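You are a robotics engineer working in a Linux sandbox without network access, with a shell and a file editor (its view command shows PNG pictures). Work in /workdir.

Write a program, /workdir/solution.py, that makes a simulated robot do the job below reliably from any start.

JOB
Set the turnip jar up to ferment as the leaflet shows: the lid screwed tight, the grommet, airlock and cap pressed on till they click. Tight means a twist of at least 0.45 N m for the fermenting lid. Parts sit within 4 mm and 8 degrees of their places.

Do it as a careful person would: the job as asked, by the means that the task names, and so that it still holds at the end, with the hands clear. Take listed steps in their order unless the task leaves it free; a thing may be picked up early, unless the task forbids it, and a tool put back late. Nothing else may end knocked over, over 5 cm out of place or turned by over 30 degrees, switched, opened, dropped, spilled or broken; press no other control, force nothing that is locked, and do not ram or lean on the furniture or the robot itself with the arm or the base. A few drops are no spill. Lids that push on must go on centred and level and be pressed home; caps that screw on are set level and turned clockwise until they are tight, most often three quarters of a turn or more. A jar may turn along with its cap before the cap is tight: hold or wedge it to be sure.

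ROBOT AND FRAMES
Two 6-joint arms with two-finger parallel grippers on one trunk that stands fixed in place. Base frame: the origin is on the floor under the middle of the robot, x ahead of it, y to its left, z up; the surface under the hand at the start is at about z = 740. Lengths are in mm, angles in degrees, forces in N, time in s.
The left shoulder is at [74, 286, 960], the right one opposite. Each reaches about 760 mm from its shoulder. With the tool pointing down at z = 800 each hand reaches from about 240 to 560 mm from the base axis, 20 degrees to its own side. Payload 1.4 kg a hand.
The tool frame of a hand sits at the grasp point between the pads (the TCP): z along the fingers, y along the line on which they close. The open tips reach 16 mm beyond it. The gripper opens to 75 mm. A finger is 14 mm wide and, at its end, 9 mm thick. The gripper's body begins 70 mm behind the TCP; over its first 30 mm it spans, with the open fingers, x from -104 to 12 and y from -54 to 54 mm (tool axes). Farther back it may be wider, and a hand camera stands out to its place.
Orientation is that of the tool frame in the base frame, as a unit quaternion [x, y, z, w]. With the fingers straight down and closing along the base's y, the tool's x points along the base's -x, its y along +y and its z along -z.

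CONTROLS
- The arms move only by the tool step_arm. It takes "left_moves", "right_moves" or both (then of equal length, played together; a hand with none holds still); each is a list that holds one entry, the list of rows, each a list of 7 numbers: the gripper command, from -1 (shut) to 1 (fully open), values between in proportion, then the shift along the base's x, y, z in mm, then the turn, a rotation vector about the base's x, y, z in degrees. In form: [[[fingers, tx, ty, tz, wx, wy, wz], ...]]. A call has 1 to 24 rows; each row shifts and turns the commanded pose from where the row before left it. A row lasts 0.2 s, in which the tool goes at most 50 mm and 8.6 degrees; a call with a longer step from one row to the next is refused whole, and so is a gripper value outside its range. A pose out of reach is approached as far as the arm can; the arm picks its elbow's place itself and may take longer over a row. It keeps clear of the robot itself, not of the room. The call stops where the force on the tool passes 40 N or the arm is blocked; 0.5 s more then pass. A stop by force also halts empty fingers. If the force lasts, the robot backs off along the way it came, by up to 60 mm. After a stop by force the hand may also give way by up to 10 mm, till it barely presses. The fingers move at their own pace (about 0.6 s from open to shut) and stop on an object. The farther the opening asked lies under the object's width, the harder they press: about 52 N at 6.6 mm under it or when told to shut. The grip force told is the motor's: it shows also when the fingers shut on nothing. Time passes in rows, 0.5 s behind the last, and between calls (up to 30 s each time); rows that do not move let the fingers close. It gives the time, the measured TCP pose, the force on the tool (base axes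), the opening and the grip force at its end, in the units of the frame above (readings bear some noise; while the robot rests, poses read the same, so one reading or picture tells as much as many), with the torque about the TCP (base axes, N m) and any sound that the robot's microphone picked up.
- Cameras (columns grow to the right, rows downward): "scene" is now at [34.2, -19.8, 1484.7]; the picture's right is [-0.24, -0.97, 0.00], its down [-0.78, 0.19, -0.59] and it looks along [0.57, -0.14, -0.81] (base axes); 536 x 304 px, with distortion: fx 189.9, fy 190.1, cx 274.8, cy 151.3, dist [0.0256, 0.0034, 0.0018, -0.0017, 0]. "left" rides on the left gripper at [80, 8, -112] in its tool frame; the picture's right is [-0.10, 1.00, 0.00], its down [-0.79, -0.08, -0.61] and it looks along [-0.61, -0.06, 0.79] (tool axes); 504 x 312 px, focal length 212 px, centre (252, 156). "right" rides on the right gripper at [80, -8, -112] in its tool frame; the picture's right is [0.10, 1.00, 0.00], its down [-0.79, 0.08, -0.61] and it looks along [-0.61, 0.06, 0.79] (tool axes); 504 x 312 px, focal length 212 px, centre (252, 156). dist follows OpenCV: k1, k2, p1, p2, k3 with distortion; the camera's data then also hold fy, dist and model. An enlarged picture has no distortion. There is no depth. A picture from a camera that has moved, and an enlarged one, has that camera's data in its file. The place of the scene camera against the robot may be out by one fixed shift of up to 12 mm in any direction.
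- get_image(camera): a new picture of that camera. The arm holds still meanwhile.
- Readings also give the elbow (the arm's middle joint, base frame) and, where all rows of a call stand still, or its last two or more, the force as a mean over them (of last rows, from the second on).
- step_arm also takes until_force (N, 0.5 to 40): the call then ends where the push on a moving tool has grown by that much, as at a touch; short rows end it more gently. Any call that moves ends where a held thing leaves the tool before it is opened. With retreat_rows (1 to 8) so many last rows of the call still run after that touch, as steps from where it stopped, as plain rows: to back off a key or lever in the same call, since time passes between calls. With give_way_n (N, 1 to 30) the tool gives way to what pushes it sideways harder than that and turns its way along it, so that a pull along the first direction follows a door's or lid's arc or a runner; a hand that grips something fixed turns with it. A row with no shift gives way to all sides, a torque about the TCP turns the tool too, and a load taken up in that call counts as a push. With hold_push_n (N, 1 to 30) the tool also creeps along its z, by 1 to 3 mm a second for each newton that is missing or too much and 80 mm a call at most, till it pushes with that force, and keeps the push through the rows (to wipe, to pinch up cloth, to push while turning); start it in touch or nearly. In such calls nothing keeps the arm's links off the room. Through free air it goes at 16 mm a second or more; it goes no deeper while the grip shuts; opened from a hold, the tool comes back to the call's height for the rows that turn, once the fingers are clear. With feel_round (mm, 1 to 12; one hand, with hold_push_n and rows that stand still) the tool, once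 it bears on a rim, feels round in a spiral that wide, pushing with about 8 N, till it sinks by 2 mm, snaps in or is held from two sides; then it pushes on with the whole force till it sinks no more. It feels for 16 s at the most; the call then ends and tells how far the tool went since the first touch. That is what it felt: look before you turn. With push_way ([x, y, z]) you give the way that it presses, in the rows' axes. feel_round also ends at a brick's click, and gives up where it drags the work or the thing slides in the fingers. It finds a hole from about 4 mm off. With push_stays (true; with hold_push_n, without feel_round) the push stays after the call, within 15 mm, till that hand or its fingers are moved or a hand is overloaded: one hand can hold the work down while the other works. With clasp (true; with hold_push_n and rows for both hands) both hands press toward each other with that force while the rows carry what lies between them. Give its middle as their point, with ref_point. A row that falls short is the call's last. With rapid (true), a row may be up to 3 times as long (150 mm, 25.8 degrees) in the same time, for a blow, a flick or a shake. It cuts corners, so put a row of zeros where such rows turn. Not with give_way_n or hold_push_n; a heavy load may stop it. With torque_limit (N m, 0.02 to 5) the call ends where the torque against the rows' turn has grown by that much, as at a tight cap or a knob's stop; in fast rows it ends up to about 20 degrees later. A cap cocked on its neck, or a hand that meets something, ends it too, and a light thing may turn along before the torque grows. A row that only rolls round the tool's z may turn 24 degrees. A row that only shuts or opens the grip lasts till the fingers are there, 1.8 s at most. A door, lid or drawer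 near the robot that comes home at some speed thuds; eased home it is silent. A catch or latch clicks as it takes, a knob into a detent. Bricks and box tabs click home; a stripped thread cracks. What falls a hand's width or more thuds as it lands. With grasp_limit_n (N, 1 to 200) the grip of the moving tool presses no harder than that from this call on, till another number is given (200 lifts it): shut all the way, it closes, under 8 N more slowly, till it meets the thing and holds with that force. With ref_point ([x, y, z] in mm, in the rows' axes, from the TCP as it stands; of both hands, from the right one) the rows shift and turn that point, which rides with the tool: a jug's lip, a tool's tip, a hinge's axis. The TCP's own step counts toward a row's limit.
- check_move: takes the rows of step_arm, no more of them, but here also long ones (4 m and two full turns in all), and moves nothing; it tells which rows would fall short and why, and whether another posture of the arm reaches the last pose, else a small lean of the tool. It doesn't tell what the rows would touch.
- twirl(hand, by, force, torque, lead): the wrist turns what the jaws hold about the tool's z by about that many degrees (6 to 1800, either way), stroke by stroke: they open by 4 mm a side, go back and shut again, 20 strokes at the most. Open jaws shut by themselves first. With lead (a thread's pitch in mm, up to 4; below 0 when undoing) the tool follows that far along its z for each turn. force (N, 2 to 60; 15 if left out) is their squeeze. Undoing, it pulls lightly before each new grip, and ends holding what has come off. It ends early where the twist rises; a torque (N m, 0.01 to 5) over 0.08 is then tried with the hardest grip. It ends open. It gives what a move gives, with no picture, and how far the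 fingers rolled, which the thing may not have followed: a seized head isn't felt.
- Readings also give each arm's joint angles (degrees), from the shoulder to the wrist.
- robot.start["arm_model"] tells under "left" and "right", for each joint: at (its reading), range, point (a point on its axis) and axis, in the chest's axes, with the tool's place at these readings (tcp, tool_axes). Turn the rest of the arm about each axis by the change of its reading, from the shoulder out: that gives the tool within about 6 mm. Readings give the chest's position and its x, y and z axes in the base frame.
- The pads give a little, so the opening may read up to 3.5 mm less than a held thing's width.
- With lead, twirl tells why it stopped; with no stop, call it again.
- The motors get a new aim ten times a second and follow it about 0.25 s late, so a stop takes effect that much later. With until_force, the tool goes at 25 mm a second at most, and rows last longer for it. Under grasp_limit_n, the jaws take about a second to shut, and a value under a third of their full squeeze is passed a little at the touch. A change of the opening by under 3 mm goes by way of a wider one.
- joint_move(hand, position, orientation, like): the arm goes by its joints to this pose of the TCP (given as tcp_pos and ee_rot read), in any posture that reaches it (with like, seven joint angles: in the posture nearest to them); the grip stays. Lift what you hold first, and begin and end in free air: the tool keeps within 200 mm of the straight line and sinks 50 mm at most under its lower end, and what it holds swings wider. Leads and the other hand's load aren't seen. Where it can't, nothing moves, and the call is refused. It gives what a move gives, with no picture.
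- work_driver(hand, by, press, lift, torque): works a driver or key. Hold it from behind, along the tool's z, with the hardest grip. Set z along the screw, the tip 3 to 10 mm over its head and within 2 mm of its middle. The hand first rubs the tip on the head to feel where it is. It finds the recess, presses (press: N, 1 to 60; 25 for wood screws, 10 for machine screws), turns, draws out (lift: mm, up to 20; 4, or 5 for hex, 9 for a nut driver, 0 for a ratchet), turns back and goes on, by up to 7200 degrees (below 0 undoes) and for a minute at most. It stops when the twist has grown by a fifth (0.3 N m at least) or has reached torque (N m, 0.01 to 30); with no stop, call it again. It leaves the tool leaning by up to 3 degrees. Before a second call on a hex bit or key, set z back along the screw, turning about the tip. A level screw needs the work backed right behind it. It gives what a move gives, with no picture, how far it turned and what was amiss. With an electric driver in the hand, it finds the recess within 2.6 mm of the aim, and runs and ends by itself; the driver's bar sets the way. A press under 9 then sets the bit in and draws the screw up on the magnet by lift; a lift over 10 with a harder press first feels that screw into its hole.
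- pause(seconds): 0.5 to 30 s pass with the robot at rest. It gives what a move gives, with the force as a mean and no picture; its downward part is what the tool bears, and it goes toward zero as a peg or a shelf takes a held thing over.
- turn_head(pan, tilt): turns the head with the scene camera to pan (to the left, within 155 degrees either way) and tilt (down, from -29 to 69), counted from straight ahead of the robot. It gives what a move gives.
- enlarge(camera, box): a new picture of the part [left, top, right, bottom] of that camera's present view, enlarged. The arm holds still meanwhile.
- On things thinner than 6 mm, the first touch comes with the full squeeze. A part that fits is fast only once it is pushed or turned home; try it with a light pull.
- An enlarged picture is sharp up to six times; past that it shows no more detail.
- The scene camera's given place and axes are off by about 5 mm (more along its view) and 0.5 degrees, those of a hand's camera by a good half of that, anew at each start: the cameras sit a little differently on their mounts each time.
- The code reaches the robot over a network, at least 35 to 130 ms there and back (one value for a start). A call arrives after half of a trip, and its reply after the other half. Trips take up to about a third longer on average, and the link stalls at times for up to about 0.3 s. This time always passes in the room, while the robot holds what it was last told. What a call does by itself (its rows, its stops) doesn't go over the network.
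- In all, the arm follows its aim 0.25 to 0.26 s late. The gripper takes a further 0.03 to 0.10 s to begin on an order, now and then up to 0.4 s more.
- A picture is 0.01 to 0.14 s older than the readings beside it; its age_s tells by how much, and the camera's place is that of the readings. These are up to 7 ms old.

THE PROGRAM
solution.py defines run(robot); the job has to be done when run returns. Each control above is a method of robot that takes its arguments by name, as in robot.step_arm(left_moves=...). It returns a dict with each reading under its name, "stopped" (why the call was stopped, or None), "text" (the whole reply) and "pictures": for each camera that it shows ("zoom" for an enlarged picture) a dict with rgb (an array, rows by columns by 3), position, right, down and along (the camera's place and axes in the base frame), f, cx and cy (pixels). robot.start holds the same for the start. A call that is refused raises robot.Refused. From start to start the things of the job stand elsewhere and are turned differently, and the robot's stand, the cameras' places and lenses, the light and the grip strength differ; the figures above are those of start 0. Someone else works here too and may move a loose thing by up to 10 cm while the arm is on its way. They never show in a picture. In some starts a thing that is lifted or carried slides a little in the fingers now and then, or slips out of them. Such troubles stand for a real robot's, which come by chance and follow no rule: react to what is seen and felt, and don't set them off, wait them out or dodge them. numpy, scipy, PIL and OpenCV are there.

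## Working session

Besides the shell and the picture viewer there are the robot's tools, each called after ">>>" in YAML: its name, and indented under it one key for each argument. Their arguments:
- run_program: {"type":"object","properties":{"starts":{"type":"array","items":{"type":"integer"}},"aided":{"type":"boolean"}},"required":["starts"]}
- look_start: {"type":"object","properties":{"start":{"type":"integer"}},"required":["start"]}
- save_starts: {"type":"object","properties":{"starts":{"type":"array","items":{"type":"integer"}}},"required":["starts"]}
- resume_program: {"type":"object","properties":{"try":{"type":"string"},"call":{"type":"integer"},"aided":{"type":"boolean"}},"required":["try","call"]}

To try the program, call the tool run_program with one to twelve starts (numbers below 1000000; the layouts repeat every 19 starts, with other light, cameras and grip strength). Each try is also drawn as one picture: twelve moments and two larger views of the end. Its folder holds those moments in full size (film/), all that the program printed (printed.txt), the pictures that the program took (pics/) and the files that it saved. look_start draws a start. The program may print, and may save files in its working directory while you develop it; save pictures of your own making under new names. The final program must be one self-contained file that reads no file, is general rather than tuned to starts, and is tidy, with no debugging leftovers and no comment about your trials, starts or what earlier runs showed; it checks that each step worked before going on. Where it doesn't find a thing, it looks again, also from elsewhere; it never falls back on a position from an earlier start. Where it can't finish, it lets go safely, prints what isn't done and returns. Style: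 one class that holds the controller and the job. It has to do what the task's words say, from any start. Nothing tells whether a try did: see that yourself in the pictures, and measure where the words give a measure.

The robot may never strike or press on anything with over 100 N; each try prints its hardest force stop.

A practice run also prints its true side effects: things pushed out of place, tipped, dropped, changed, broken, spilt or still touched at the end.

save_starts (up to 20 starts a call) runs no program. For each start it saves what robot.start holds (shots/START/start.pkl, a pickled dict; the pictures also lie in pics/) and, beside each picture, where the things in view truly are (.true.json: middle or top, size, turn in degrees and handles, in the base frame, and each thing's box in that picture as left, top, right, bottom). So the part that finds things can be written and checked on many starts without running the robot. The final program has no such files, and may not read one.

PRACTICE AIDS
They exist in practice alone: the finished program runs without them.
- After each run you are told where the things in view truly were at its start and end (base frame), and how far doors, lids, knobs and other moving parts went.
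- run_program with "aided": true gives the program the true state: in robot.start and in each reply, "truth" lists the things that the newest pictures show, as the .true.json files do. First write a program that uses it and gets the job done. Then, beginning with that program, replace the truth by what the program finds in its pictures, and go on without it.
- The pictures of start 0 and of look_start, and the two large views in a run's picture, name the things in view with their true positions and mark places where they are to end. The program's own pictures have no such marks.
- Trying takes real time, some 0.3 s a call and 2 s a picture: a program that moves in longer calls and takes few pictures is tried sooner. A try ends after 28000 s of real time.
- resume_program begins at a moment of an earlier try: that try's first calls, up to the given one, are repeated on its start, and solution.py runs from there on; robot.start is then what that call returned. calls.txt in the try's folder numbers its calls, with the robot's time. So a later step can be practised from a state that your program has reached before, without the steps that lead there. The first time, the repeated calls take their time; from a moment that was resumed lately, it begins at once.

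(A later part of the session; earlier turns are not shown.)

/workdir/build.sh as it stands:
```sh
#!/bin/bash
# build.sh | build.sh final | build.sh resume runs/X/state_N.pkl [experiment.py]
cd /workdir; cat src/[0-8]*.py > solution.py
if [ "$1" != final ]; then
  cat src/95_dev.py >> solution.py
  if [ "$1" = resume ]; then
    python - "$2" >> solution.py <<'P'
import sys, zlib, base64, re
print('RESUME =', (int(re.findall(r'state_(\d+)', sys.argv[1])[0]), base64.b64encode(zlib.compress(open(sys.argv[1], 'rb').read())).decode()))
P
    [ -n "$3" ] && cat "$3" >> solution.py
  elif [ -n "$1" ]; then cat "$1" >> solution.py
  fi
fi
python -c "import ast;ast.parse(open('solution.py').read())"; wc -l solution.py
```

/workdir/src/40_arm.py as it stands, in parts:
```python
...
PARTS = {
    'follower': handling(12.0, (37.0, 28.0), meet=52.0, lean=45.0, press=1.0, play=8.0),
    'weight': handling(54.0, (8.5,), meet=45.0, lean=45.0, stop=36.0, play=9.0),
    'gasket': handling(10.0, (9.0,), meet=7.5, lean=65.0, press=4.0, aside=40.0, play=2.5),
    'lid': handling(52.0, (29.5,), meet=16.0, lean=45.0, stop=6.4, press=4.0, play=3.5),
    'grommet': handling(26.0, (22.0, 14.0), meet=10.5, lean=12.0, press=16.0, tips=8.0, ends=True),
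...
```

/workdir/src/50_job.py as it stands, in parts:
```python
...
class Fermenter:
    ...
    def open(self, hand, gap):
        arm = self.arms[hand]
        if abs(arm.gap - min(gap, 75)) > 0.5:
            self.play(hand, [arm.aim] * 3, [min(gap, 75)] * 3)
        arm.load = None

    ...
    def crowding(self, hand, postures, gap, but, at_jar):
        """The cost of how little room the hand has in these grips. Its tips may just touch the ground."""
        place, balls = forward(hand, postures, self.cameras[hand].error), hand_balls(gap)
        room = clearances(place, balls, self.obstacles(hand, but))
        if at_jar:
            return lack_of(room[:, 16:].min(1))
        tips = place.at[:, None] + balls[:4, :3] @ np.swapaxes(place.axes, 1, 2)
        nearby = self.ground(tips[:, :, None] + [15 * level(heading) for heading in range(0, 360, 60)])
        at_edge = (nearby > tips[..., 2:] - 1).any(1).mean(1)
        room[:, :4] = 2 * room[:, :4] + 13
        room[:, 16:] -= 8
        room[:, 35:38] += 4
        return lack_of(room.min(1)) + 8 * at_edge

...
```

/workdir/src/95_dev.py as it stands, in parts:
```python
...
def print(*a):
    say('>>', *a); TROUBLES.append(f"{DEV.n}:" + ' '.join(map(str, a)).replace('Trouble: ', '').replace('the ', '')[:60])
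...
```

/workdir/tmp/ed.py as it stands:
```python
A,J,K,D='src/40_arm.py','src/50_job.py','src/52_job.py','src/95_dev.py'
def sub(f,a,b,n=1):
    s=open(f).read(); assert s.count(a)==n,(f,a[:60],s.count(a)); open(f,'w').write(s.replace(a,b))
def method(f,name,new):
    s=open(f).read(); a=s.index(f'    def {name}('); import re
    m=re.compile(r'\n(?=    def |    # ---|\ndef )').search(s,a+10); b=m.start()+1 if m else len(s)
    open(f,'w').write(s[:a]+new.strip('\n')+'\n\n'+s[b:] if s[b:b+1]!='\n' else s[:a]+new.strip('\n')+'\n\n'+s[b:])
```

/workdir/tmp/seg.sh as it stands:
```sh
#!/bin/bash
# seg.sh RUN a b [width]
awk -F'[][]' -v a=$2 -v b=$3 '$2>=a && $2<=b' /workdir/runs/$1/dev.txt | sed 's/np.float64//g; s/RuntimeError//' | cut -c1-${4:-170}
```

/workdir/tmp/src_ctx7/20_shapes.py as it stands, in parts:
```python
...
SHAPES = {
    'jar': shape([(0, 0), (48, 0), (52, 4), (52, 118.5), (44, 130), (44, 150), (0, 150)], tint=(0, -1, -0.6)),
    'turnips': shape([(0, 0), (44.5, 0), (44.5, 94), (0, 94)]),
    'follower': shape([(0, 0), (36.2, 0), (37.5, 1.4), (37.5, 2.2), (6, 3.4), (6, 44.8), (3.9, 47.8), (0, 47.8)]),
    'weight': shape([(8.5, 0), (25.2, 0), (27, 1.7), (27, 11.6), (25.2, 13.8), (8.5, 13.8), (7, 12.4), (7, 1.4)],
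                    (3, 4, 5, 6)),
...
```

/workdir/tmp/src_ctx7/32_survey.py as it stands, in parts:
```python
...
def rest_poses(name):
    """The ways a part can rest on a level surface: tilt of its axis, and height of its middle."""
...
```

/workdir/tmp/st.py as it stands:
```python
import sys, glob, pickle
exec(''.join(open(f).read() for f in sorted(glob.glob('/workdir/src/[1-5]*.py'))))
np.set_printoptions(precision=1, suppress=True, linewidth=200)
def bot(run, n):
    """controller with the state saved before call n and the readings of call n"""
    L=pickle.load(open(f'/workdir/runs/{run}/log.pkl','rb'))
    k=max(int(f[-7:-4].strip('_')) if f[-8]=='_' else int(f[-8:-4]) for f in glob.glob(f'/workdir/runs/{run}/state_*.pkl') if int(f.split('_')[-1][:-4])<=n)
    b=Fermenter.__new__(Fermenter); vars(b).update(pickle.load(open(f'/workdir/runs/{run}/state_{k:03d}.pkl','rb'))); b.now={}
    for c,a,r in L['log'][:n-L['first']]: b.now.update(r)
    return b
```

```bash
cd /workdir && grep -n "def rest_poses" -A22 src/*.py; diff <(grep -n "def stopovers" -A24 tmp/src_ctx7/50_job.py) <(grep -n "def stopovers" -A24 src/50_job.py); grep -h "grommet" runs/035_start9/dev.txt | head -30; grep -h "grommet" runs/031_start18/dev.txt | head -12
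```

```text
src/32_survey.py:9:def rest_poses(name):
src/32_survey.py-10-    """The ways a part can rest on a level surface: tilt of its axis, and height of its middle."""
src/32_survey.py-11-    section = SHAPES[name].section
src/32_survey.py-12-    hull = cv2.convexHull(np.float32(np.vstack([section, section * [-1, 1]])))[:, 0]
src/32_survey.py-13-    found = []
src/32_survey.py-14-    for a, b in zip(hull, np.roll(hull, -1, 0)):
src/32_survey.py-15-        along = unit(b - a)
src/32_survey.py-16-        down = np.array([along[1], -along[0]])
src/32_survey.py-17-        if a @ along < -1 and b @ along > 1 and down[0] > -1e-6:
src/32_survey.py-18-            found.append((round(float(np.degrees(np.arctan2(abs(down[0]), -down[1])))), float(a @ down)))
src/32_survey.py-19-    return [rest for rest in sorted(found, key=lambda rest: (rest[0] > 0, -rest[0]))
src/32_survey.py-20-            if name != 'weight' or rest[0] < 180]
src/32_survey.py-21-
src/32_survey.py-22-
src/32_survey.py-23-def resting_guesses(name, eye, through, ground):
src/32_survey.py-24-    """Poses in which a part could rest on the ground, with its middle on the ray through a point."""
src/32_survey.py-25-    guesses = []
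src/32_survey.py-26-    for tilt, height in rest_poses(name):
src/32_survey.py-27-        middle = eye + (through - eye) * (ground + height - eye[2]) / (through[2] - eye[2])
src/32_survey.py-28-        for heading in range(0, 360, 45) if 0 < tilt < 180 else [0]:
src/32_survey.py-29-            guesses.append(pose(middle, turn([0, 0, heading]) @ turn([0, tilt, 0]) @ UP))
src/32_survey.py-30-    return guesses
src/32_survey.py-31-
1,25c1,25
< 616:    def stopovers(self, name, but):
< 617-        """Ways to put a part down so as to grip it anew: the pose to let go in, and the costs of both grips."""
< 618-        found, lean = [], PARTS[name].lean
< 619-        for spot, (tilt, height) in itertools.product(self.free_spots(name, but), rest_poses(name)):
< 620-            lying = 0 < tilt < 180
< 621-            for heading in range(0, 360, 45) if lying else [0]:
< 622-                rest = pose(spot + height * UP, about(2, heading) @ about(1, tilt) @ UP)
< 623-                again = self.grips(name, rest, but)
< 624-                risk = 6.0 if (name, tilt == 0) in (('cup', True), ('cap', False)) else 1.0 * (tilt > 0)
< 625-                found.append(Data(at=rest, put=again, again=again, risk=risk))
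< 626-                if lying:
< 627-                    leans = [(heading, tilt + 22)] * (name == 'grommet')
< 628-                else:
< 629-                    leans = [(way, lean) for way in range(0, 360, 90) if tilt == 0 and lean]
< 630-                for way, leaning in leans:
< 631-                    loose = pose(spot, about(2, way) @ about(1, leaning) @ UP)
< 632-                    loose.at[2] += spot[2] - ring_points(name, loose)[:, 2].min()
< 633-                    found.append(Data(at=loose, put=self.grips(name, loose, but), again=again, risk=risk + 2))
< 634-        return found
< 635-
< 636-    def choose(self, name, costs, but=None, regrip=False):
< 637-        """Of the grips that have these costs, the best for taking a part to the jar, by way of stopovers if need be."""
< 638-        seat = self.seat(name)
< 639-        seat.at = seat.at + PARTS[name].stop * UP
< 640-        there = self.grips(name, seat, but, fitting=True)
---
> 634:    def stopovers(self, name, but):
> 635-        """Ways to put a part down so as to grip it anew: the pose to let go in, and the costs of both grips."""
> 636-        found, lean = [], PARTS[name].lean
> 637-        for spot, (tilt, height) in itertools.product(self.free_spots(name, but), rest_poses(name)):
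> 638-            lying = 0 < tilt < 180
> 639-            for heading in range(0, 360, 45) if lying else [0]:
> 640-                rest = pose(spot + height * UP, about(2, heading) @ about(1, tilt) @ UP)
> 641-                again = self.grips(name, rest, but)
> 642-                risk = 6.0 if (name, tilt == 0) in (('cup', True), ('cap', False)) else 1.0 * (tilt > 0)
> 643-                found.append(Data(at=rest, put=again, again=again, risk=risk))
> 644-                if lying:
> 645-                    leans = [(heading, tilt + 21)] * (name == 'grommet' and tilt == 90)
> 646-                else:
> 647-                    leans = [(way, lean) for way in range(0, 360, 90) if tilt == 0 and lean]
> 648-                for way, leaning in leans:
> 649-                    loose = pose(spot, about(2, way) @ about(1, leaning) @ UP)
> 650-                    loose.at[2] += spot[2] - ring_points(name, loose)[:, 2].min()
> 651-                    found.append(Data(at=loose, put=self.grips(name, loose, but), again=again, risk=risk + 2))
> 652-        return found
> 653-
> 654-    def choose(self, name, costs, but=None, regrip=False):
> 655-        """Of the grips that have these costs, the best for taking a part to the jar, by way of stopovers if need be."""
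> 656-        seat = self.seat(name)
> 657-        seat.at = seat.at + PARTS[name].stop * UP
> 658-        there = self.grips(name, seat, but, fitting=True)
[213] --- step 5 grommet 428s cpu54
[288] --- step 5 grommet 606s cpu56
[318] --- step 5 grommet 660s cpu59
[327] inspect grommet sc0.88/1.00 [363.7 -47.9 751.2] T178.7 err[ 3.7 -7.9  1.2] T180 y145
[327] pick grommet hd30 left L3 a0 r0 tilt-130 cost29.4 to hd-90 STOPOVER [407.5 300.  760.9] [-0.  -1.   0.1]
[332] inspect grommet sc0.64/1.00 [361.3 -48.3 752.5] T167.0 err[ 1.3 -8.3  2.5] T180 y145
[338] grasp grommet gap 25.2 [ 1.8 -1.7  3.6] [-1.2, 0.2, 0.8]
[347] --- step 5 grommet 764s cpu91
[361] inspect grommet sc0.87/1.00 [406.6 301.8 758.3] T178.4 err[ 1.6 -0.2  0.3] T180 y114
[361] pick grommet hd133 left L3 a0 r0 tilt135 cost21.0 to hd0 STOPOVER [407.5 300.  760.9] [1.  0.  0.1]
[365] inspect grommet sc0.92/1.00 [406.4 302.5 757.9] T179.8 err[ 1.4  0.5 -0.1] T180 y114
[372] --- step 5 grommet 835s cpu123
[384] inspect grommet sc0.87/1.00 [403.  298.5 758.2] T178.6 err[ 2.  -0.5  0.2] T180 y116
[384] pick grommet hd118 left L3 a0 r0 tilt135 cost22.2 to hd0 STOPOVER [407.5 300.  760.9] [1.  0.  0.1]
[388] inspect grommet sc0.92/1.00 [403.1 297.7 758.7] T179.0 err[ 2.1 -1.3  0.7] T180 y116
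[393] RAISE grasp RuntimeError('the fingers do not get down to the grommet') sc0.92/1.00
[393] >> Trouble: the fingers do not get down to the grommet
[396] --- step 5 grommet 908s cpu156
[408] inspect grommet sc0.85/1.00 [408.  292.1 758.2] T179.9 err[ 4.  -2.9  0.2] T180 y115
[408] pick grommet hd0 left L3 a0 r0 tilt-130 cost26.8 to hd-90 STOPOVER [419.5 300.  760.9] [-0.  -1.   0.1]
[412] inspect grommet sc0.91/1.00 [407.3 293.3 758.3] T179.6 err[ 3.3 -1.7  0.3] T180 y115
[415] grasp grommet gap 24.9 [0.8 0.1 1.1] [-0.9, 1.2, 0.2]
[424] --- step 5 grommet 1003s cpu201
[439] inspect grommet sc0.84/1.00 [429.6 297.8 759.4] T89.8 err[-0.4 -2.2 -1.6] T90 y-179
[439] pick grommet hd-90 left L3 a0 r0 tilt55 cost5.6 to hd-40 
[443] inspect grommet sc0.92/1.00 [430.3 297.1 760.7] T88.8 err[ 0.3 -2.9 -0.3] T90 y-179
[446] grasp grommet gap 24.6 [0.7 0.1 2.1] [-1.4, 1.6, -0.1]
[469] press_home grommet high3.8 clicks 1 [('gro', 914.0, 0)]
[471] confirm grommet sc0.92/0.80 off [ 0.7 -0.2 -0.7] [443.   11.3 914.2] T0.8 err[ 4.  -4.7  0.2] T0 y171 high sc0.92/0.80 [ 0.7 -0.2 -0.7]
[234] --- step 5 grommet 434s cpu63
[309] --- step 5 grommet 610s cpu66
[331] --- step 5 grommet 652s cpu72
[354] --- step 5 grommet 697s cpu78
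[383] --- step 5 grommet 752s cpu83
[390] inspect grommet sc0.82/1.00 [ 569.3 -354.1  746.9] T61.1 err[ 3.3 -5.1 -5.1] T61 y126
[390] pick grommet hd0 right L11 a0 r0 tilt80 cost7.0 to hd-42 STOPOVER [ 428.5 -300.   759.3] [ 0.6 -0.6  0.5]
[394] inspect grommet sc0.88/1.00 [ 566.5 -355.   750.4] T61.3 err[ 0.5 -6.  -1.6] T61 y126
[397] grasp grommet gap 24.6 [ 1.5 -0.6  3.6] [-2.5, 0.1, 0.2]
[405] --- step 5 grommet 837s cpu123
[411] inspect grommet sc0.87/1.00 [ 422.5 -297.4  758.6] T60.3 err[-1.5 -2.4 -1.4] T59 y91
[411] pick grommet hd-34 right L11 a0 r0 tilt40 cost-1.1 to hd40 
```

```bash
cd /workdir && tmp/seg.sh 035_start9 327 446 170 | cut -c1-170 | head -50; cat tmp/tl.py
```

```text
[327] inspect grommet sc0.88/1.00 [363.7 -47.9 751.2] T178.7 err[ 3.7 -7.9  1.2] T180 y145
[327] pick grommet hd30 left L3 a0 r0 tilt-130 cost29.4 to hd-90 STOPOVER [407.5 300.  760.9] [-0.  -1.   0.1]
[332] inspect grommet sc0.64/1.00 [361.3 -48.3 752.5] T167.0 err[ 1.3 -8.3  2.5] T180 y145
[338] grasp grommet gap 25.2 [ 1.8 -1.7  3.6] [-1.2, 0.2, 0.8]
[340] load sc0.91/0.76 n1 gap 25.2 [-1.5 -0.6 10.3] phi-142 [364.2 -47.9 792.5] T179.2 err[ 2.2 -3.9  3.5] T179 y144
[340] onward left L3 a0 r0 tilt-140 cost35.3 to hd-0 STOPOVER [407.5 300.  758.6] [ 0.  0. -1.]
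[343] load sc0.87/0.78 n1 gap 25.2 [-1.8 -0.8 10.6] phi-142 [404.3 298.4 787.3] T178.5 err[ 4.3 -1.6 -0.7] T179 y115
[347] --- step 5 grommet 764s cpu91
[359] survey gro_T179 cup bel cap jar [440.6  10.8 816.5] 91.0
[361] inspect grommet sc0.87/1.00 [406.6 301.8 758.3] T178.4 err[ 1.6 -0.2  0.3] T180 y114
[361] pick grommet hd133 left L3 a0 r0 tilt135 cost21.0 to hd0 STOPOVER [407.5 300.  760.9] [1.  0.  0.1]
[365] inspect grommet sc0.92/1.00 [406.4 302.5 757.9] T179.8 err[ 1.4  0.5 -0.1] T180 y114
[369] STOPPED stopped in row 14 (left hand): the force on the tool passed its limit at 40 N (the readings are from after the stop); the commanded pose is now the me
[369] RAISE grasp ('the left arm stopped: stopped in row 14 (left hand): the force on the tool passed its limit at 40 N (the readings are from after the sto sc0.92/1.00
[369] >> Trouble: the left arm stopped: stopped in row 14 (left hand): the force on the tool passed its limit at 40 N (the readings are from after the stop); the commande
[372] --- step 5 grommet 835s cpu123
[382] survey gro_T180 cup bel cap jar [440.6  10.8 816.5] 91.0
[384] inspect grommet sc0.87/1.00 [403.  298.5 758.2] T178.6 err[ 2.  -0.5  0.2] T180 y116
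[384] pick grommet hd118 left L3 a0 r0 tilt135 cost22.2 to hd0 STOPOVER [407.5 300.  760.9] [1.  0.  0.1]
[388] inspect grommet sc0.92/1.00 [403.1 297.7 758.7] T179.0 err[ 2.1 -1.3  0.7] T180 y116
[393] RAISE grasp ('the fingers do not get down to the grommet') sc0.92/1.00
[393] >> Trouble: the fingers do not get down to the grommet
[396] --- step 5 grommet 908s cpu156
[406] survey gro_T179 cup bel cap jar [440.6  10.8 816.5] 91.0
[408] inspect grommet sc0.85/1.00 [408.  292.1 758.2] T179.9 err[ 4.  -2.9  0.2] T180 y115
[408] pick grommet hd0 left L3 a0 r0 tilt-130 cost26.8 to hd-90 STOPOVER [419.5 300.  760.9] [-0.  -1.   0.1]
[412] inspect grommet sc0.91/1.00 [407.3 293.3 758.3] T179.6 err[ 3.3 -1.7  0.3] T180 y115
[415] grasp grommet gap 24.9 [0.8 0.1 1.1] [-0.9, 1.2, 0.2]
[417] load sc0.93/0.78 n1 gap 24.9 [-0.6 -0.3  8. ] phi-129 [412.2 293.1 806.4] T179.6 err[ 4.2 -1.9 -0.6] T179 y115
[417] onward left L3 a0 r0 tilt-125 cost16.0 to hd90 STOPOVER [419.5 300.  760.9] [-0.  -1.   0.1]
[420] load sc0.93/0.76 n1 gap 24.8 [-1.   0.1  7.7] phi-130 [413.2 300.  786.4] T82.6 err[ 1.2  0.  -1.6] T83 y176
[424] --- step 5 grommet 1003s cpu201
[436] survey gro_T90 cup bel cap jar [440.6  10.8 816.5] 92.0
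[439] inspect grommet sc0.84/1.00 [429.6 297.8 759.4] T89.8 err[-0.4 -2.2 -1.6] T90 y-179
[439] pick grommet hd-90 left L3 a0 r0 tilt55 cost5.6 to hd-40 
[443] inspect grommet sc0.92/1.00 [430.3 297.1 760.7] T88.8 err[ 0.3 -2.9 -0.3] T90 y-179
[446] grasp grommet gap 24.6 [0.7 0.1 2.1] [-1.4, 1.6, -0.1]
"""tl.py RUN a b names: timeline of calls with tool poses and true places"""
exec(open('tmp/st.py').read())
run,a,b=sys.argv[1],int(sys.argv[2]),int(sys.argv[3]); names=sys.argv[4].split(',')
P=pickle.load(open(f'runs/{run}/log.pkl','rb')); L=P['log']; B=bot(run,a)
for n in range(a,b+1):
    c,k,r=L[n-1-P['first']]; B.now.update(r)
    t=[]
    for x in r.get('truth') or []:
        nm=x['name'].split()[-1]
        if nm in names: t.append(f"{nm[:3]}{np.array(x['centre'])+(21.5*level(x['yaw']) if nm=='jar' else 0)}T{x['tilt']}y{x['yaw']:.0f}")
    if c=='step_arm':
        h='left' if 'left_moves' in k else 'right'; T=B.tool(h)
        print(n,h[0],len(k[h+'_moves'][0]),T.at,'hd%.0f t%.0f'%(heading_of(T.axes[:,2]-T.axes[:,0]),angle(T.axes[:,2],-UP)),'g',B.gap(h),np.array(r[h+'_force']),r.get('heard') or '',*t)
    elif len(sys.argv)>5: print(n,c,*t)
```

```bash
cd /workdir && cat > tmp/e1.py <<'E'
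exec(open('tmp/ed.py').read())
sub('src/32_survey.py','''    section = SHAPES[name].section
    hull = cv2.convexHull(np.float32(np.vstack([section, section * [-1, 1]])))[:, 0]
''','''    section = SHAPES[name].section
    moments = cv2.moments(np.float32(section))
    centre = np.array([0, moments['m11'] / moments['m10']])
    hull = cv2.convexHull(np.float32(np.vstack([section, section * [-1, 1]])))[:, 0]
''')
sub('src/32_survey.py','''        if a @ along < -1 and b @ along > 1 and down[0] > -1e-6:''','''        if (a - centre) @ along < -1 and (b - centre) @ along > 1 and down[0] > -1e-6:''')
E
python - <<'E'
import glob
exec(''.join(open(f).read() for f in sorted(glob.glob('/workdir/src/[1-5]*.py'))))
for n in PARTS: print(n,[(a,round(b,1)) for a,b in rest_poses(n)])
E
python tmp/e1.py; echo; python - <<'E'
import glob
exec(''.join(open(f).read() for f in sorted(glob.glob('/workdir/src/[1-5]*.py'))))
for n in PARTS: print(n,[(a,round(b,1)) for a,b in rest_poses(n)])
E
grep -n "rest_poses\|resting_guesses" src/*.py
```

```text
follower [(0, 23.9), (180, 23.9), (126, 17.3)]
weight [(0, 6.9), (90, 27.0)]
gasket [(0, 4.8), (180, 4.8)]
lid [(0, 17.9), (180, 17.9), (90, 50.0)]
grommet [(0, 10.6), (180, 10.6), (60, 11.3)]
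cup [(0, 34.0), (180, 34.0), (90, 17.8)]
bell [(0, 17.0), (180, 17.0), (90, 10.5)]
cap [(0, 7.0), (180, 7.0), (90, 21.0)]

follower [(0, 23.9), (180, 23.9), (126, 17.3)]
weight [(0, 6.9), (90, 27.0)]
gasket [(0, 4.8), (180, 4.8)]
lid [(0, 17.9), (180, 17.9)]
grommet [(0, 10.6), (180, 10.6), (90, 13.0), (60, 11.3)]
cup [(0, 34.0), (180, 34.0), (90, 17.8)]
bell [(0, 17.0), (180, 17.0), (90, 10.5)]
cap [(0, 7.0), (180, 7.0), (90, 21.0)]
src/32_survey.py:9:def rest_poses(name):
src/32_survey.py:25:def resting_guesses(name, eye, through, ground):
src/32_survey.py:28:    for tilt, height in rest_poses(name):
src/32_survey.py:206:        guesses = resting_guesses(name, view.eye, spot, float(ground(spot)))
src/50_job.py:305:        tilt, height = min(rest_poses(name), key=lambda rest: abs(rest[0] - angle(seen.axis, UP)))
src/50_job.py:519:            guesses += resting_guesses(name, view.eye, guesses[0].at, float(self.ground(thing.at)))
src/50_job.py:637:        for spot, (tilt, height) in itertools.product(self.free_spots(name, but), rest_poses(name)):
```

```bash
cd /workdir && sed -i 's/leans = \[(heading, tilt + 21)\]/leans = [(heading, tilt + 18)]/; s/room\[:, 16:\] -= 8/room[:, 16:] -= 7/' src/50_job.py && (time python pt.py 9,15,18,2,8,17,4,14) 2>&1 | cut -c1-260
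```

```text
9 [433.4  16.5]  | wei l 2 t-10 c4.3 | HOLD l by0 c1.1 span110 | gro r 3 t-135 c14.1 STOP(108) | bel l 13 t55 c7.0 | cap r 2 t45 c3.0
15 [ 427.6 -144.2]  | HOLD l by0 c0.9 span110
18 [409.5 -28. ]  | HOLD r by110 c4.4 span110 | gro r 11 t-35 c7.9 STOP(0) | cap r 2 t30 c6.7
2 [469.4   6.8]  | wei r 2 t40 c9.2 | HOLD l by0 c0.9 span110
8 [618.5  12. ]  | HOLD l by10 c3.9 span60 | cap r 2 t10 c9.5 STOP(0)
17 [439.6 -75.8]  | HOLD l by0 c1.8 span110 | bel r 0E t-90 c14.1 STOP(90)
4 [561.2 -73.4]  | HOLD r by180 c5.8 span70 | bel r 13 t60 c3.8
14 [467.4  91.3]  | HOLD r by90 c3.9 span110 | bel r 13 t60 c4.1 | cap l 2 t40 c4.3

real	1m12.699s
user	1m12.558s
sys	0m0.312s
```

```bash
cd /workdir && ./build.sh
```

```text
2369 solution.py
```

>>> run_program:
  starts: [38,46,47,55]
  aided: true

```text
start 38: the program ran to its end; ended at 1281 s after 614 calls; force stops 0; side effects: none; picture: runs/036_start38/film.png
truly, at the start (base frame, mm): turnip jar middle [545.0, -4.0, 815.0], turned 78.0 degrees; pickle follower middle [309.0, 190.0, 768.0], turned 14.0 degrees; stoneware weight middle [352.0, 22.0, 747.0], turned -129.0 degrees; stoneware weight middle [321.0, 309.0, 752.0], turned 110.0 degrees; jar gasket middle [527.0, 177.0, 761.0], turned -89.0 degrees; airlock bell middle [315.0, -85.0, 757.0], turned 97.0 degrees; fermenting lid middle [613.0, -346.0, 763.0], turned 91.0 degrees; lid grommet middle [442.0, -222.0, 758.0], turned 144.0 degrees; airlock cup middle [438.0, -285.0, 782.0], turned 110.0 degrees; airlock cap middle [447.0, -412.0, 747.0], turned 142.0 degrees; white fermenting board middle [471.0, 231.0, 748.0], turned -89.0 degrees; grey fermenting board middle [476.0, -255.0, 754.0], turned -90.0 degrees
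truly, at the end (base frame, mm): turnip jar middle [528.0, -3.0, 815.0], turned 46.0 degrees; pickle follower middle [542.0, 12.0, 862.0], turned -71.0 degrees; stoneware weight middle [541.0, 12.0, 849.0], turned -142.0 degrees; stoneware weight middle [542.0, 12.0, 863.0], turned 8.0 degrees; jar gasket middle [543.0, 13.0, 888.0], turned -179.0 degrees; airlock bell middle [542.0, 12.0, 951.0], turned 127.0 degrees; fermenting lid middle [542.0, 12.0, 895.0], turned -88.0 degrees; lid grommet middle [542.0, 12.0, 914.0], turned 174.0 degrees; airlock cup middle [542.0, 12.0, 940.0], turned 132.0 degrees; airlock cap middle [542.0, 12.0, 973.0], turned -177.0 degrees; grey fermenting board middle [476.0, -255.0, 754.0], turned -90.0 degrees; white fermenting board middle [470.0, 231.0, 748.0], turned -89.0 degrees
194:gasket has not gone home | 222:left arm does not reach there | 245:left arm does not reach there | 566:cap is not where it was seen | 614:The jar is set up.

start 46: the program ran to its end; ended at 1321 s after 629 calls; force stops 0; side effects: none; picture: runs/036_start46/film.png
truly, at the start (base frame, mm): turnip jar middle [597.0, 11.0, 815.0], turned 0.0 degrees; pickle follower middle [361.0, 26.0, 764.0], turned -19.0 degrees; stoneware weight middle [483.0, 246.0, 755.0], turned -136.0 degrees; stoneware weight middle [365.0, 209.0, 747.0], turned 95.0 degrees; jar gasket middle [581.0, 160.0, 761.0], turned -90.0 degrees; airlock bell middle [527.0, -121.0, 757.0], turned -34.0 degrees; fermenting lid middle [569.0, -232.0, 766.0], turned 156.0 degrees; lid grommet middle [398.0, -67.0, 750.0], turned -17.0 degrees; airlock cup middle [379.0, -207.0, 774.0], turned 42.0 degrees; airlock cap middle [534.0, -371.0, 755.0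], turned 44.0 degrees; white fermenting board middle [526.0, 215.0, 748.0], turned -90.0 degrees; grey fermenting board middle [526.0, -255.0, 754.0], turned -90.0 degrees
truly, at the end (base frame, mm): turnip jar middle [593.0, 14.0, 815.0], turned -39.0 degrees; pickle follower middle [612.0, -1.0, 862.0], turned -30.0 degrees; stoneware weight middle [612.0, -1.0, 849.0], turned 165.0 degrees; stoneware weight middle [612.0, -2.0, 863.0], turned 47.0 degrees; jar gasket middle [610.0, 1.0, 888.0], turned -153.0 degrees; airlock bell middle [607.0, 1.0, 951.0], turned -14.0 degrees; fermenting lid middle [610.0, 1.0, 895.0], turned -69.0 degrees; lid grommet middle [610.0, 1.0, 913.0], turned -9.0 degrees; airlock cup middle [610.0, 1.0, 940.0], turned 91.0 degrees; airlock cap middle [609.0, 1.0, 973.0], turned 64.0 degrees; grey fermenting board middle [526.0, -255.0, 754.0], turned -90.0 degrees
95:follower does not go in | 242:gasket has not gone home | 629:Not done: a joint of airlock, which has sprung open

start 47: the program ran to its end; ended at 1481 s after 710 calls; force stops 0; side effects: none; picture: runs/036_start47/film.png
truly, at the start (base frame, mm): turnip jar middle [433.0, 38.0, 815.0], turned -89.0 degrees; pickle follower middle [521.0, 350.0, 772.0], turned -7.0 degrees; stoneware weight middle [268.0, 322.0, 747.0], turned -108.0 degrees; stoneware weight middle [297.0, 61.0, 747.0], turned -176.0 degrees; jar gasket middle [481.0, 210.0, 761.0], turned -90.0 degrees; airlock bell middle [523.0, 36.0, 757.0], turned 1.0 degrees; fermenting lid middle [421.0, -228.0, 766.0], turned -104.0 degrees; lid grommet middle [360.0, -40.0, 750.0], turned 145.0 degrees; airlock cup middle [274.0, -265.0, 774.0], turned -78.0 degrees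; airlock cap middle [530.0, -43.0, 747.0], turned -98.0 degrees; white fermenting board middle [426.0, 265.0, 748.0], turned -90.0 degrees; grey fermenting board middle [426.0, -205.0, 754.0], turned -90.0 degrees
truly, at the end (base frame, mm): turnip jar middle [431.0, 39.0, 815.0], turned -86.0 degrees; pickle follower middle [436.0, 18.0, 862.0], turned -47.0 degrees; jar gasket middle [433.0, 18.0, 888.0], turned -126.0 degrees; airlock bell middle [433.0, 19.0, 951.0], turned 70.0 degrees; fermenting lid middle [432.0, 18.0, 895.0], turned 108.0 degrees; lid grommet middle [432.0, 18.0, 914.0], turned -45.0 degrees; airlock cup middle [432.0, 18.0, 940.0], turned -108.0 degrees; airlock cap middle [432.0, 18.0, 973.0], turned -148.0 degrees; white fermenting board middle [426.0, 265.0, 748.0], turned -90.0 degrees; grey fermenting board middle [426.0, -205.0, 754.0], turned -90.0 degrees
227:gasket has not gone home | 277:gasket has not gone home | 319:gasket has not gone home | 557:grommet does not go in | 710:The jar is set up.

start 55: the program ran to its end; ended at 1284 s after 633 calls; force stops 0; side effects: none; picture: runs/036_start55/film.png
truly, at the start (base frame, mm): turnip jar middle [450.0, -57.0, 815.0], turned -119.0 degrees; pickle follower middle [448.0, 100.0, 772.0], turned 2.0 degrees; stoneware weight middle [415.0, 192.0, 755.0], turned 171.0 degrees; stoneware weight middle [558.0, 330.0, 752.0], turned -44.0 degrees; jar gasket middle [596.0, 138.0, 761.0], turned -86.0 degrees; airlock bell middle [681.0, -396.0, 750.0], turned -96.0 degrees; fermenting lid middle [615.0, -151.0, 763.0], turned 152.0 degrees; airlock cup middle [375.0, -390.0, 774.0], turned 0.0 degrees; airlock cap middle [381.0, -198.0, 752.0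], turned 137.0 degrees; grey fermenting board middle [526.0, -305.0, 754.0], turned -90.0 degrees; white fermenting board middle [537.0, 189.0, 748.0], turned -86.0 degrees
truly, at the end (base frame, mm): turnip jar middle [448.0, -58.0, 815.0], turned -122.0 degrees; pickle follower middle [438.0, -76.0, 862.0], turned -25.0 degrees; stoneware weight middle [439.0, -75.0, 849.0], turned 143.0 degrees; stoneware weight middle [438.0, -76.0, 863.0], turned -171.0 degrees; jar gasket middle [437.0, -76.0, 888.0], turned -123.0 degrees; airlock bell middle [436.0, -77.0, 951.0], turned -83.0 degrees; fermenting lid middle [437.0, -76.0, 895.0], turned -27.0 degrees; lid grommet middle [437.0, -76.0, 914.0], turned 89.0 degrees; airlock cup middle [437.0, -76.0, 940.0], turned 41.0 degrees; airlock cap middle [437.0, -76.0, 973.0], turned 177.0 degrees; grey fermenting board middle [526.0, -305.0, 754.0], turned -90.0 degrees
573:cap has not gone home | 633:The jar is set up.
```

```bash
cd /workdir; tmp/seg.sh 036_start46 440 629 190 | cut -c1-190 | grep -v "survey\|--- step\|calib" | head -70
```

```text
[442] stroke right first60 span60 tilt55 turned56 [0.16, 0.21, 0.44] [('jar', 815.0, -35.0), ('lid', 895.0, -64.0)]
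[443] sight lid sc0.78/0.91 [613.1  -2.  896.4] T0.6 err[ 3.1 -3.   1.4] T0 y-64
[453] hold {'cost': 1.8, 'hand': 'left', 'by': 0.0, 'aslant': -10.0, 'tilt': 60.0}
[457] handle gap 12.3 [('jar', 815.0, -36.0), ('lid', 895.0, -66.0)]
[462] refit lid sc0.82/1.00 [613.4   0.6 897.3] T0.9 err[ 2.4 -1.4  2.3] T0 y-66 
[466] grasp lid gap 51.3 [ 0.2  0.6 -1.3] [5.1, 1.2, 0.8]
[472] stroke right first60 span30 tilt50 turned3 [0.81, 0.96] [('jar', 815.0, -39.0), ('lid', 895.0, -69.0)]
[482] inspect grommet sc0.92/1.00 [397.2 -69.8 750.9] T0.0 err[-0.8 -2.8  0.9] T0 y-17
[482] pick grommet hd-40 left L11 a0 r0 tilt50 cost-0.8 to hd-30 
[486] inspect grommet sc0.94/1.00 [397.8 -69.2 751.6] T0.0 err[-0.2 -2.2  1.6] T0 y-17
[490] grasp grommet gap 24.8 [-0.5  0.2 -0.9] [0.2, -1.2, 0.6]
[492] load sc0.85/0.79 n1 gap 24.8 [ 9.3  0.1 13.8] phi49 [396.8 -68.1 795.4] T2.0 err[-0.2 -0.1  1.4] T1 y-18
[492] onward left L11 a0 r0 tilt50 cost1.4 to hd-30 
[494] sight lid sc0.86/0.93 [610.4   3.7 894.9] T0.6 err[ 0.4  2.7 -0.1] T0 y-69
[497] load sc0.88/0.80 n1 gap 24.8 [ 9.4 -0.3 14.2] phi49 [608.9   4.  924.5] T0.9 err[1.9 1.  0.5] T2 y-7
[498] refit lid sc0.84/0.95 [610.1   2.3 895.7] T0.6 err[0.1 1.3 0.7] T0 y-69 
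[500] load sc0.86/0.80 n1 gap 24.8 [ 9.1 -0.1 14.3] phi49 [610.7   4.3 939.4] T0.5 err[2.7 2.3 0.4] T1 y-7
[501] refit lid sc0.77/0.90 [611.    3.1 895.2] T0.6 err[1.  2.1 0.2] T0 y-69 
[504] enter True [ 0.3 -1.   0.9] 10.5
[517] HEARD snap [3.9, -2.6, 5.3]
[518] press_home grommet high1.0 clicks 1 [('gro', 914.0, 0)]
[520] refit lid sc0.90/0.35 [611.5   1.8 894.5] T0.6 err[ 1.5  0.8 -0.5] T0 y-69 
[520] confirm grommet sc0.88/0.86 off [ 0.3 -0.  -0.6] [611.8   1.7 912.6] T0.4 err[ 1.8  0.7 -1.4] T0 y-9
[526] inspect cup sc0.84/1.00 [ 377.3 -212.   774.6] T0.0 err[-1.7 -5.   0.6] T0 y42
[526] pick cup hd-80 left L6 a0 r0 tilt55 cost-0.3 to hd-30 
[530] inspect cup sc0.79/1.00 [ 379.  -209.3  774.8] T0.0 err[ 0.  -2.3  0.8] T0 y42
[533] grasp cup gap 34.5 [-0.4  0.3  1.4] [-1.9, 2.4, 0.8]
[535] load sc0.76/0.65 n1 gap 34.5 [7.9 0.2 9.2] phi52 [ 377.6 -204.9  816.1] T2.5 err[-0.4  1.1  3.1] T1 y42
[535] onward left L6 a0 r0 tilt50 cost1.8 to hd-30 
[538] sight lid sc0.86/0.89 [611.    4.8 893.8] T0.4 err[ 1.   3.8 -1.2] T0 y-69
[541] load sc0.69/0.66 n6 gap 34.5 [ 8.1 -0.   9.1] phi52 [610.1   4.6 963.1] T0.4 err[ 1.1  2.6 -0.9] T3 y92
[542] refit lid sc0.73/0.55 [611.3   3.3 893.6] T0.4 err[ 1.3  2.3 -1.4] T0 y-69 
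[545] enter True [-0.5 -0.1  7.9] 19.0
[556] HEARD snap [1.2, -1.6, 3.7]
[557] press_home cup high7.9 clicks 2 [('gro', 914.0, 0), ('cup', 940.0, 0)]
[559] refit lid sc0.70/0.05 [612.6   3.1 893.7] T0.1 err[ 2.6  2.1 -1.3] T0 y-69 
[559] confirm cup sc0.82/0.65 off [ 2.1  0.1 -0.6] [613.4   3.5 938. ] T1.4 err[ 3.4  2.5 -2. ] T0 y91
[564] vantage right [ 526.9 -119.1  849.6]
[565] hollow -0.03 end [ 0. -0.  1.] at 33
[565] inspect bell sc0.93/1.00 [ 526.2 -121.6  755.8] T0.5 err[-0.8 -0.6 -1.2] T0 y-34
[567] inspect bell sc0.97/1.00 [ 526.8 -121.5  756.7] T0.4 err[-0.2 -0.5 -0.3] T0 y-34
[567] pick bell hd10 right L13 a0 r0 tilt50 cost0.4 to hd30 
[571] inspect bell sc0.94/1.00 [ 526.6 -123.9  756.9] T0.6 err[-0.4 -2.9 -0.1] T0 y-34
[575] grasp bell gap 19.9 [ 1.5 -0.6  0.6] [-1.1, -0.2, -0.2]
[577] load sc0.81/0.73 n1 gap 19.9 [12.1  0.5 18.2] phi53 [ 527.9 -123.7  800.3] T2.9 err[ 1.9 -1.7 -0.7] T0 y-34
[577] onward right L13 a0 r0 tilt55 cost1.7 to hd30 
[579] sight lid sc0.87/0.88 [611.1  -0.6 895.4] T0.5 err[ 1.1 -1.6  0.4] T0 y-69
[582] load sc0.81/0.73 n1 gap 19.9 [12.3  0.4 17.9] phi55 [610.   -1.8 994.8] T2.0 err[ 4.  -0.8  0.8] T2 y-14
[583] refit cup sc0.75/0.79 [611.7   0.4 940.4] T1.0 err[ 1.7 -0.6  0.4] T0 y91 
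[590] refit cup sc0.76/0.50 [612.2   0.3 939.9] T2.3 err[ 2.2 -0.7 -0.1] T0 y91 
[590] confirm bell sc0.86/0.55 off [-1.2  0.5 -0.4] [610.6   0.4 951. ] T0.7 err[ 3.6 -0.6  0. ] T0 y-14
[596] inspect cap sc0.94/1.00 [ 533.5 -372.6  754.4] T0.4 err[-0.5 -1.6 -0.6] T0 y44
[596] pick cap hd10 right L2 a0 r0 tilt50 cost0.5 to hd30 
[600] inspect cap sc0.88/1.00 [ 533.  -374.2  755. ] T0.1 err[-1.  -3.2 -0. ] T0 y44
[603] grasp cap gap 41.1 [ 0.8 -0.1 -0. ] [-1.2, 0.4, 0.3]
[605] load sc0.81/0.69 n1 gap 41.1 [4.3 0.7 7. ] phi51 [ 532.7 -375.2  800.9] T0.6 err[-3.3 -4.2 -0.1] T0 y43
[605] onward right L2 a0 r0 tilt50 cost1.2 to hd30 
[607] sight lid sc0.89/0.89 [611.7   0.9 894.9] T0.9 err[ 1.7 -0.1 -0.1] T0 y-69
[610] load sc0.81/0.69 n1 gap 41.1 [4.  0.5 7.6] phi51 [612.4   0.2 986.7] T2.2 err[ 1.4 -3.8  0.7] T2 y64
[611] refit cup sc0.70/0.78 [613.   -1.3 940.1] T1.1 err[ 3.  -2.3  0.1] T0 y91 
[614] HEARD pop [-2.2, -1.5, 0.2]
[614]   lean 3.0 2.5 [-2.9 -1.  -6.1] [-2.2, -1.5, 0.2] [610.5  -2.5 973.3] T2.3 err[ 1.5 -3.5 -0.7] T2 y64
[614] enter True [-2.9 -1.   1. ] 9.0
[619] HEARD snap [6.1, 3.7, 3.3]
[623] press_home cap high1.0 clicks 2 [('gro', 913.0, 0), ('cup', 940.0, 0), ('cap', 973.0, 0)]
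[625] refit cup sc1.00/0.09 [613.2   1.4 940.1] T0.9 err[3.2 0.4 0.1] T0 y91 
[625] confirm cap sc0.93/1.00 off [0.3 2.9 2.4] [613.9   1.5 974.8] T0.7 err[4.9 0.5 1.8] T0 y64
[629] >> Not done: a joint of the airlock, which has sprung open
[629] END cpu95
```

```bash
cd /workdir && for r in 38 46 47 55; do echo == $r; grep -h "gasket" runs/036_start$r/dev.txt | grep -v "survey\|--- step\|sight \|inspect\|RAISE" | cut -c1-170 | head -30; grep -h "enter.* 7.5" runs/036_start$r/dev.txt; done
```

```text
== 38
[157] pick gasket hd-20 left L4 a-40 r0 tilt35 cost-1.0 to hd-40 
[164] grasp gasket gap 9.9 [-0.   0.6  1.3] [-0.9, -0.1, -0.6]
[194] confirm gasket sc0.90/1.00 off [ 8.9 14.4  5.9] [560.   31.1 895.8] T1.1 err[3.  1.1 0.8] T0 y-107
[194] >> Trouble: the gasket has not gone home
[209] pick gasket hd-20 left L4 a40 r0 tilt35 cost-1.3 to hd0 
[218] grasp gasket gap 9.9 [-3.  -6.6 -2.8] [-1.7, -1.3, 0.2]
[269] pick gasket hd60 right L4 a40 r0 tilt40 cost-0.9 to hd40 
[276] grasp gasket gap 9.8 [0.2 1.2 0.6] [-0.5, -0.9, -0.7]
[296] confirm gasket sc0.95/1.00 off [ 0.2 -1.  -1.4] [554.6  15.4 889.4] T0.8 err[ 4.6 -1.6  1.4] T0 y-145
[188] enter False [5.2 9.3 3.7] 7.5
[290] enter True [ 1.1 -0.1  0.5] 7.5
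== 46
[205] pick gasket hd-10 left L4 a-40 r0 tilt45 cost-0.4 to hd-40 
[213] grasp gasket gap 9.7 [0.2 0.2 1. ] [-0.8, -0.4, 1.0]
[242] confirm gasket sc0.89/1.00 off [0.8 0.2 3.5] [620.7  13.  892.6] T4.8 err[1.7 0.  0.6] T5 y-121
[242] >> Trouble: the gasket has not gone home
[257] pick gasket hd30 right L4 a40 r0 tilt50 cost-0.8 to hd40 
[264] grasp gasket gap 10.4 [-0.6 -0.6 -1.1] [1.9, 0.9, -0.4]
[286] confirm gasket sc0.95/1.00 off [ 0.  -0.5  0.4] [622.    7.7 892.5] T0.9 err[ 4.  -3.3  4.5] T0 y-113
[236] enter False [-2.5  4.9  4.5] 7.5
[280] enter True [ 0.1 -0.8  0.4] 7.5
== 47
[199] pick gasket hd-10 left L4 a40 r0 tilt25 cost-1.2 to hd-40 
[206] grasp gasket gap 9.9 [-1.8  0.3  0.1] [-0.5, 1.0, -0.5]
[227] confirm gasket sc0.93/0.98 off [ 0.5  1.  -2.6] [435.5  14.6 890.2] T1.1 err[ 1.5 -2.4  2.2] T0 y-121
[227] >> Trouble: the gasket has not gone home
[242] pick gasket hd40 right L4 a-40 r0 tilt30 cost-1.5 to hd40 
[249] grasp gasket gap 9.9 [-0.4 -0.1 -3.1] [-2.4, -0.5, -1.0]
[277] confirm gasket sc0.94/1.00 off [-4.1 -3.5  4.1] [438.7  13.6 889.3] T0.9 err[ 2.7 -5.4  1.3] T0 y-122
[277] >> Trouble: the gasket has not gone home
[292] pick gasket hd-80 left L4 a-40 r0 tilt25 cost-1.1 to hd-80 
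[299] grasp gasket gap 9.8 [0.6 0.6 2.1] [-0.9, 0.1, 0.7]
[319] confirm gasket sc0.93/1.00 off [10.2  2.4  4.5] [443.7  16.7 895.6] T8.3 err[-0.3 -2.3  1.6] T9 y-126
[319] >> Trouble: the gasket has not gone home
[334] pick gasket hd0 left L4 a40 r0 tilt25 cost-1.1 to hd0 
[341] grasp gasket gap 9.8 [-0.2 -0.9 -2.1] [-0.7, 0.6, -0.1]
[362] confirm gasket sc0.94/0.98 off [-0.3  1.  -1.5] [436.5  15.  889.9] T1.0 err[ 2.5 -3.   1.9] T0 y-124
[221] enter True [-0.6 -0.3  0.6] 7.5
[271] enter True [-1.4 -1.7  3. ] 7.5
[313] enter True [7.5 0.8 2.2] 7.5
[356] enter True [ 0.4  1.1 -0.6] 7.5
== 55
[197] pick gasket hd-20 left L4 a-40 r0 tilt30 cost-1.2 to hd-50 
[204] grasp gasket gap 9.5 [ 0.2 -0.7  2.2] [1.2, -0.1, 0.0]
[230] confirm gasket sc0.91/1.00 off [ 0.3  0.5 -1.4] [442.9 -73.5 889. ] T0.5 err[3.9 1.5 1. ] T0 y-120
[224] enter True [ 0.3 -0.4  0.1] 7.5
```

```bash
cd /workdir && grep -H "HEARD.*pop" runs/03[0-6]*/dev.txt | cut -c1-120; echo; for f in runs/03[1-6]*/dev.txt; do awk -v f=$f '/step 8 cap/{p=1} p&&/enter|lean|press_home|HEARD|Trouble/{print substr(f,6,12), substr($0,1,130)}' $f; done | head -70
```

```text
runs/031_start9/dev.txt:[458] HEARD pop, pop [3.7, 0.8, 3.0]
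runs/036_start46/dev.txt:[614] HEARD pop [-2.2, -1.5, 0.2]

031_start14/ [582] >> Trouble: the left arm stopped: stopped in row 5 (left hand): the force on the tool passed its limit at 40 N (the readings
031_start14/ [617] enter True [ 0.4 -0.2  1.8] 9.0
031_start14/ [633] HEARD snap [-2.1, 1.2, -2.2]
031_start14/ [635] press_home cap high1.8 clicks 3 [('gro', 914.0, 0), ('cup', 940.0, 0), ('cap', 973.0, 0)]
031_start18/ [543] enter True [-0.8  1.5  1.8] 9.0
031_start18/ [581] press_home cap high1.8 clicks 2 [('gro', 914.0, 0), ('cup', 940.0, 0), ('cap', 973.0, 2)]
031_start18/ [583] >> Trouble: the cap has not gone home
031_start18/ [617] enter True [0.7 0.4 0.1] 9.0
031_start18/ [622] HEARD snap [2.6, -2.6, 1.7]
031_start18/ [625] press_home cap high1.0 clicks 3 [('gro', 914.0, 0), ('cup', 940.0, 0), ('cap', 973.0, 0)]
031_start9/d [574] HEARD snap [-2.0, -2.5, -1.4]
031_start9/d [574] enter True [-0.9 -0.  -0.3] 9.0
035_start4/d [755]   lean 3.0 2.5 [-1.4  0.4 -5.8] [-1.8, -0.2, 0.3] [550.2 -39.3 972.6] T2.2 err[-0.8 -9.3 -1.4] T2 y-123
035_start4/d [755] enter True [-1.4  0.4 -0.5] 9.0
035_start4/d [761] HEARD snap [5.6, 2.7, 3.7]
035_start4/d [762] press_home cap high1.0 clicks 3 [('gro', 914.0, 0), ('cup', 940.0, 0), ('cap', 973.0, 0)]
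035_start9/d [563] >> Trouble: the fingers do not get down to the cap
035_start9/d [596] enter True [-0.2 -0.5  1.7] 9.0
035_start9/d [627] HEARD snap [1.3, 1.3, 0.5]
035_start9/d [629] press_home cap high1.7 clicks 3 [('gro', 914.0, 0), ('cup', 940.0, 0), ('cap', 973.0, 0)]
036_start38/ [566] >> Trouble: the cap is not where it was seen
036_start38/ [599] enter True [0.6 0.5 2.3] 9.0
036_start38/ [606] HEARD snap [1.1, 0.6, -0.2]
036_start38/ [607] press_home cap high2.3 clicks 3 [('gro', 914.0, 0), ('cup', 940.0, 0), ('cap', 973.0, 0)]
036_start46/ [614] HEARD pop [-2.2, -1.5, 0.2]
036_start46/ [614]   lean 3.0 2.5 [-2.9 -1.  -6.1] [-2.2, -1.5, 0.2] [610.5  -2.5 973.3] T2.3 err[ 1.5 -3.5 -0.7] T2 y64
036_start46/ [614] enter True [-2.9 -1.   1. ] 9.0
036_start46/ [619] HEARD snap [6.1, 3.7, 3.3]
036_start46/ [623] press_home cap high1.0 clicks 2 [('gro', 913.0, 0), ('cup', 940.0, 0), ('cap', 973.0, 0)]
036_start47/ [684] enter True [-0.4  0.6  1.1] 9.0
036_start47/ [701] HEARD snap [1.7, -0.4, -0.4]
036_start47/ [703] press_home cap high1.1 clicks 3 [('gro', 914.0, 0), ('cup', 940.0, 0), ('cap', 973.0, 0)]
036_start55/ [528]   lean 3.0 2.5 [ 0.2  0.6 -5.1] [-0.2, -0.5, -1.4] [439.4 -76.9 973. ] T1.0 err[ 2.4 -0.9 -1. ] T1 y176
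036_start55/ [528] enter True [0.2 0.6 0.9] 9.0
036_start55/ [571] press_home cap high1.0 clicks 2 [('gro', 914.0, 0), ('cup', 940.0, 0), ('cap', 973.0, 2)]
036_start55/ [573] >> Trouble: the cap has not gone home
036_start55/ [608]   lean 3.0 2.5 [-1.4  1.5 -7.7] [0.7, -0.9, 1.0] [441.4 -72.4 975. ] T0.9 err[4.4 3.6 2. ] T1 y176
036_start55/ [608] enter True [-1.4  1.5  2.6] 9.0
036_start55/ [624] HEARD snap [1.0, -1.4, 0.2]
036_start55/ [626] press_home cap high2.6 clicks 3 [('gro', 914.0, 0), ('cup', 940.0, 0), ('cap', 973.0, 0)]
```

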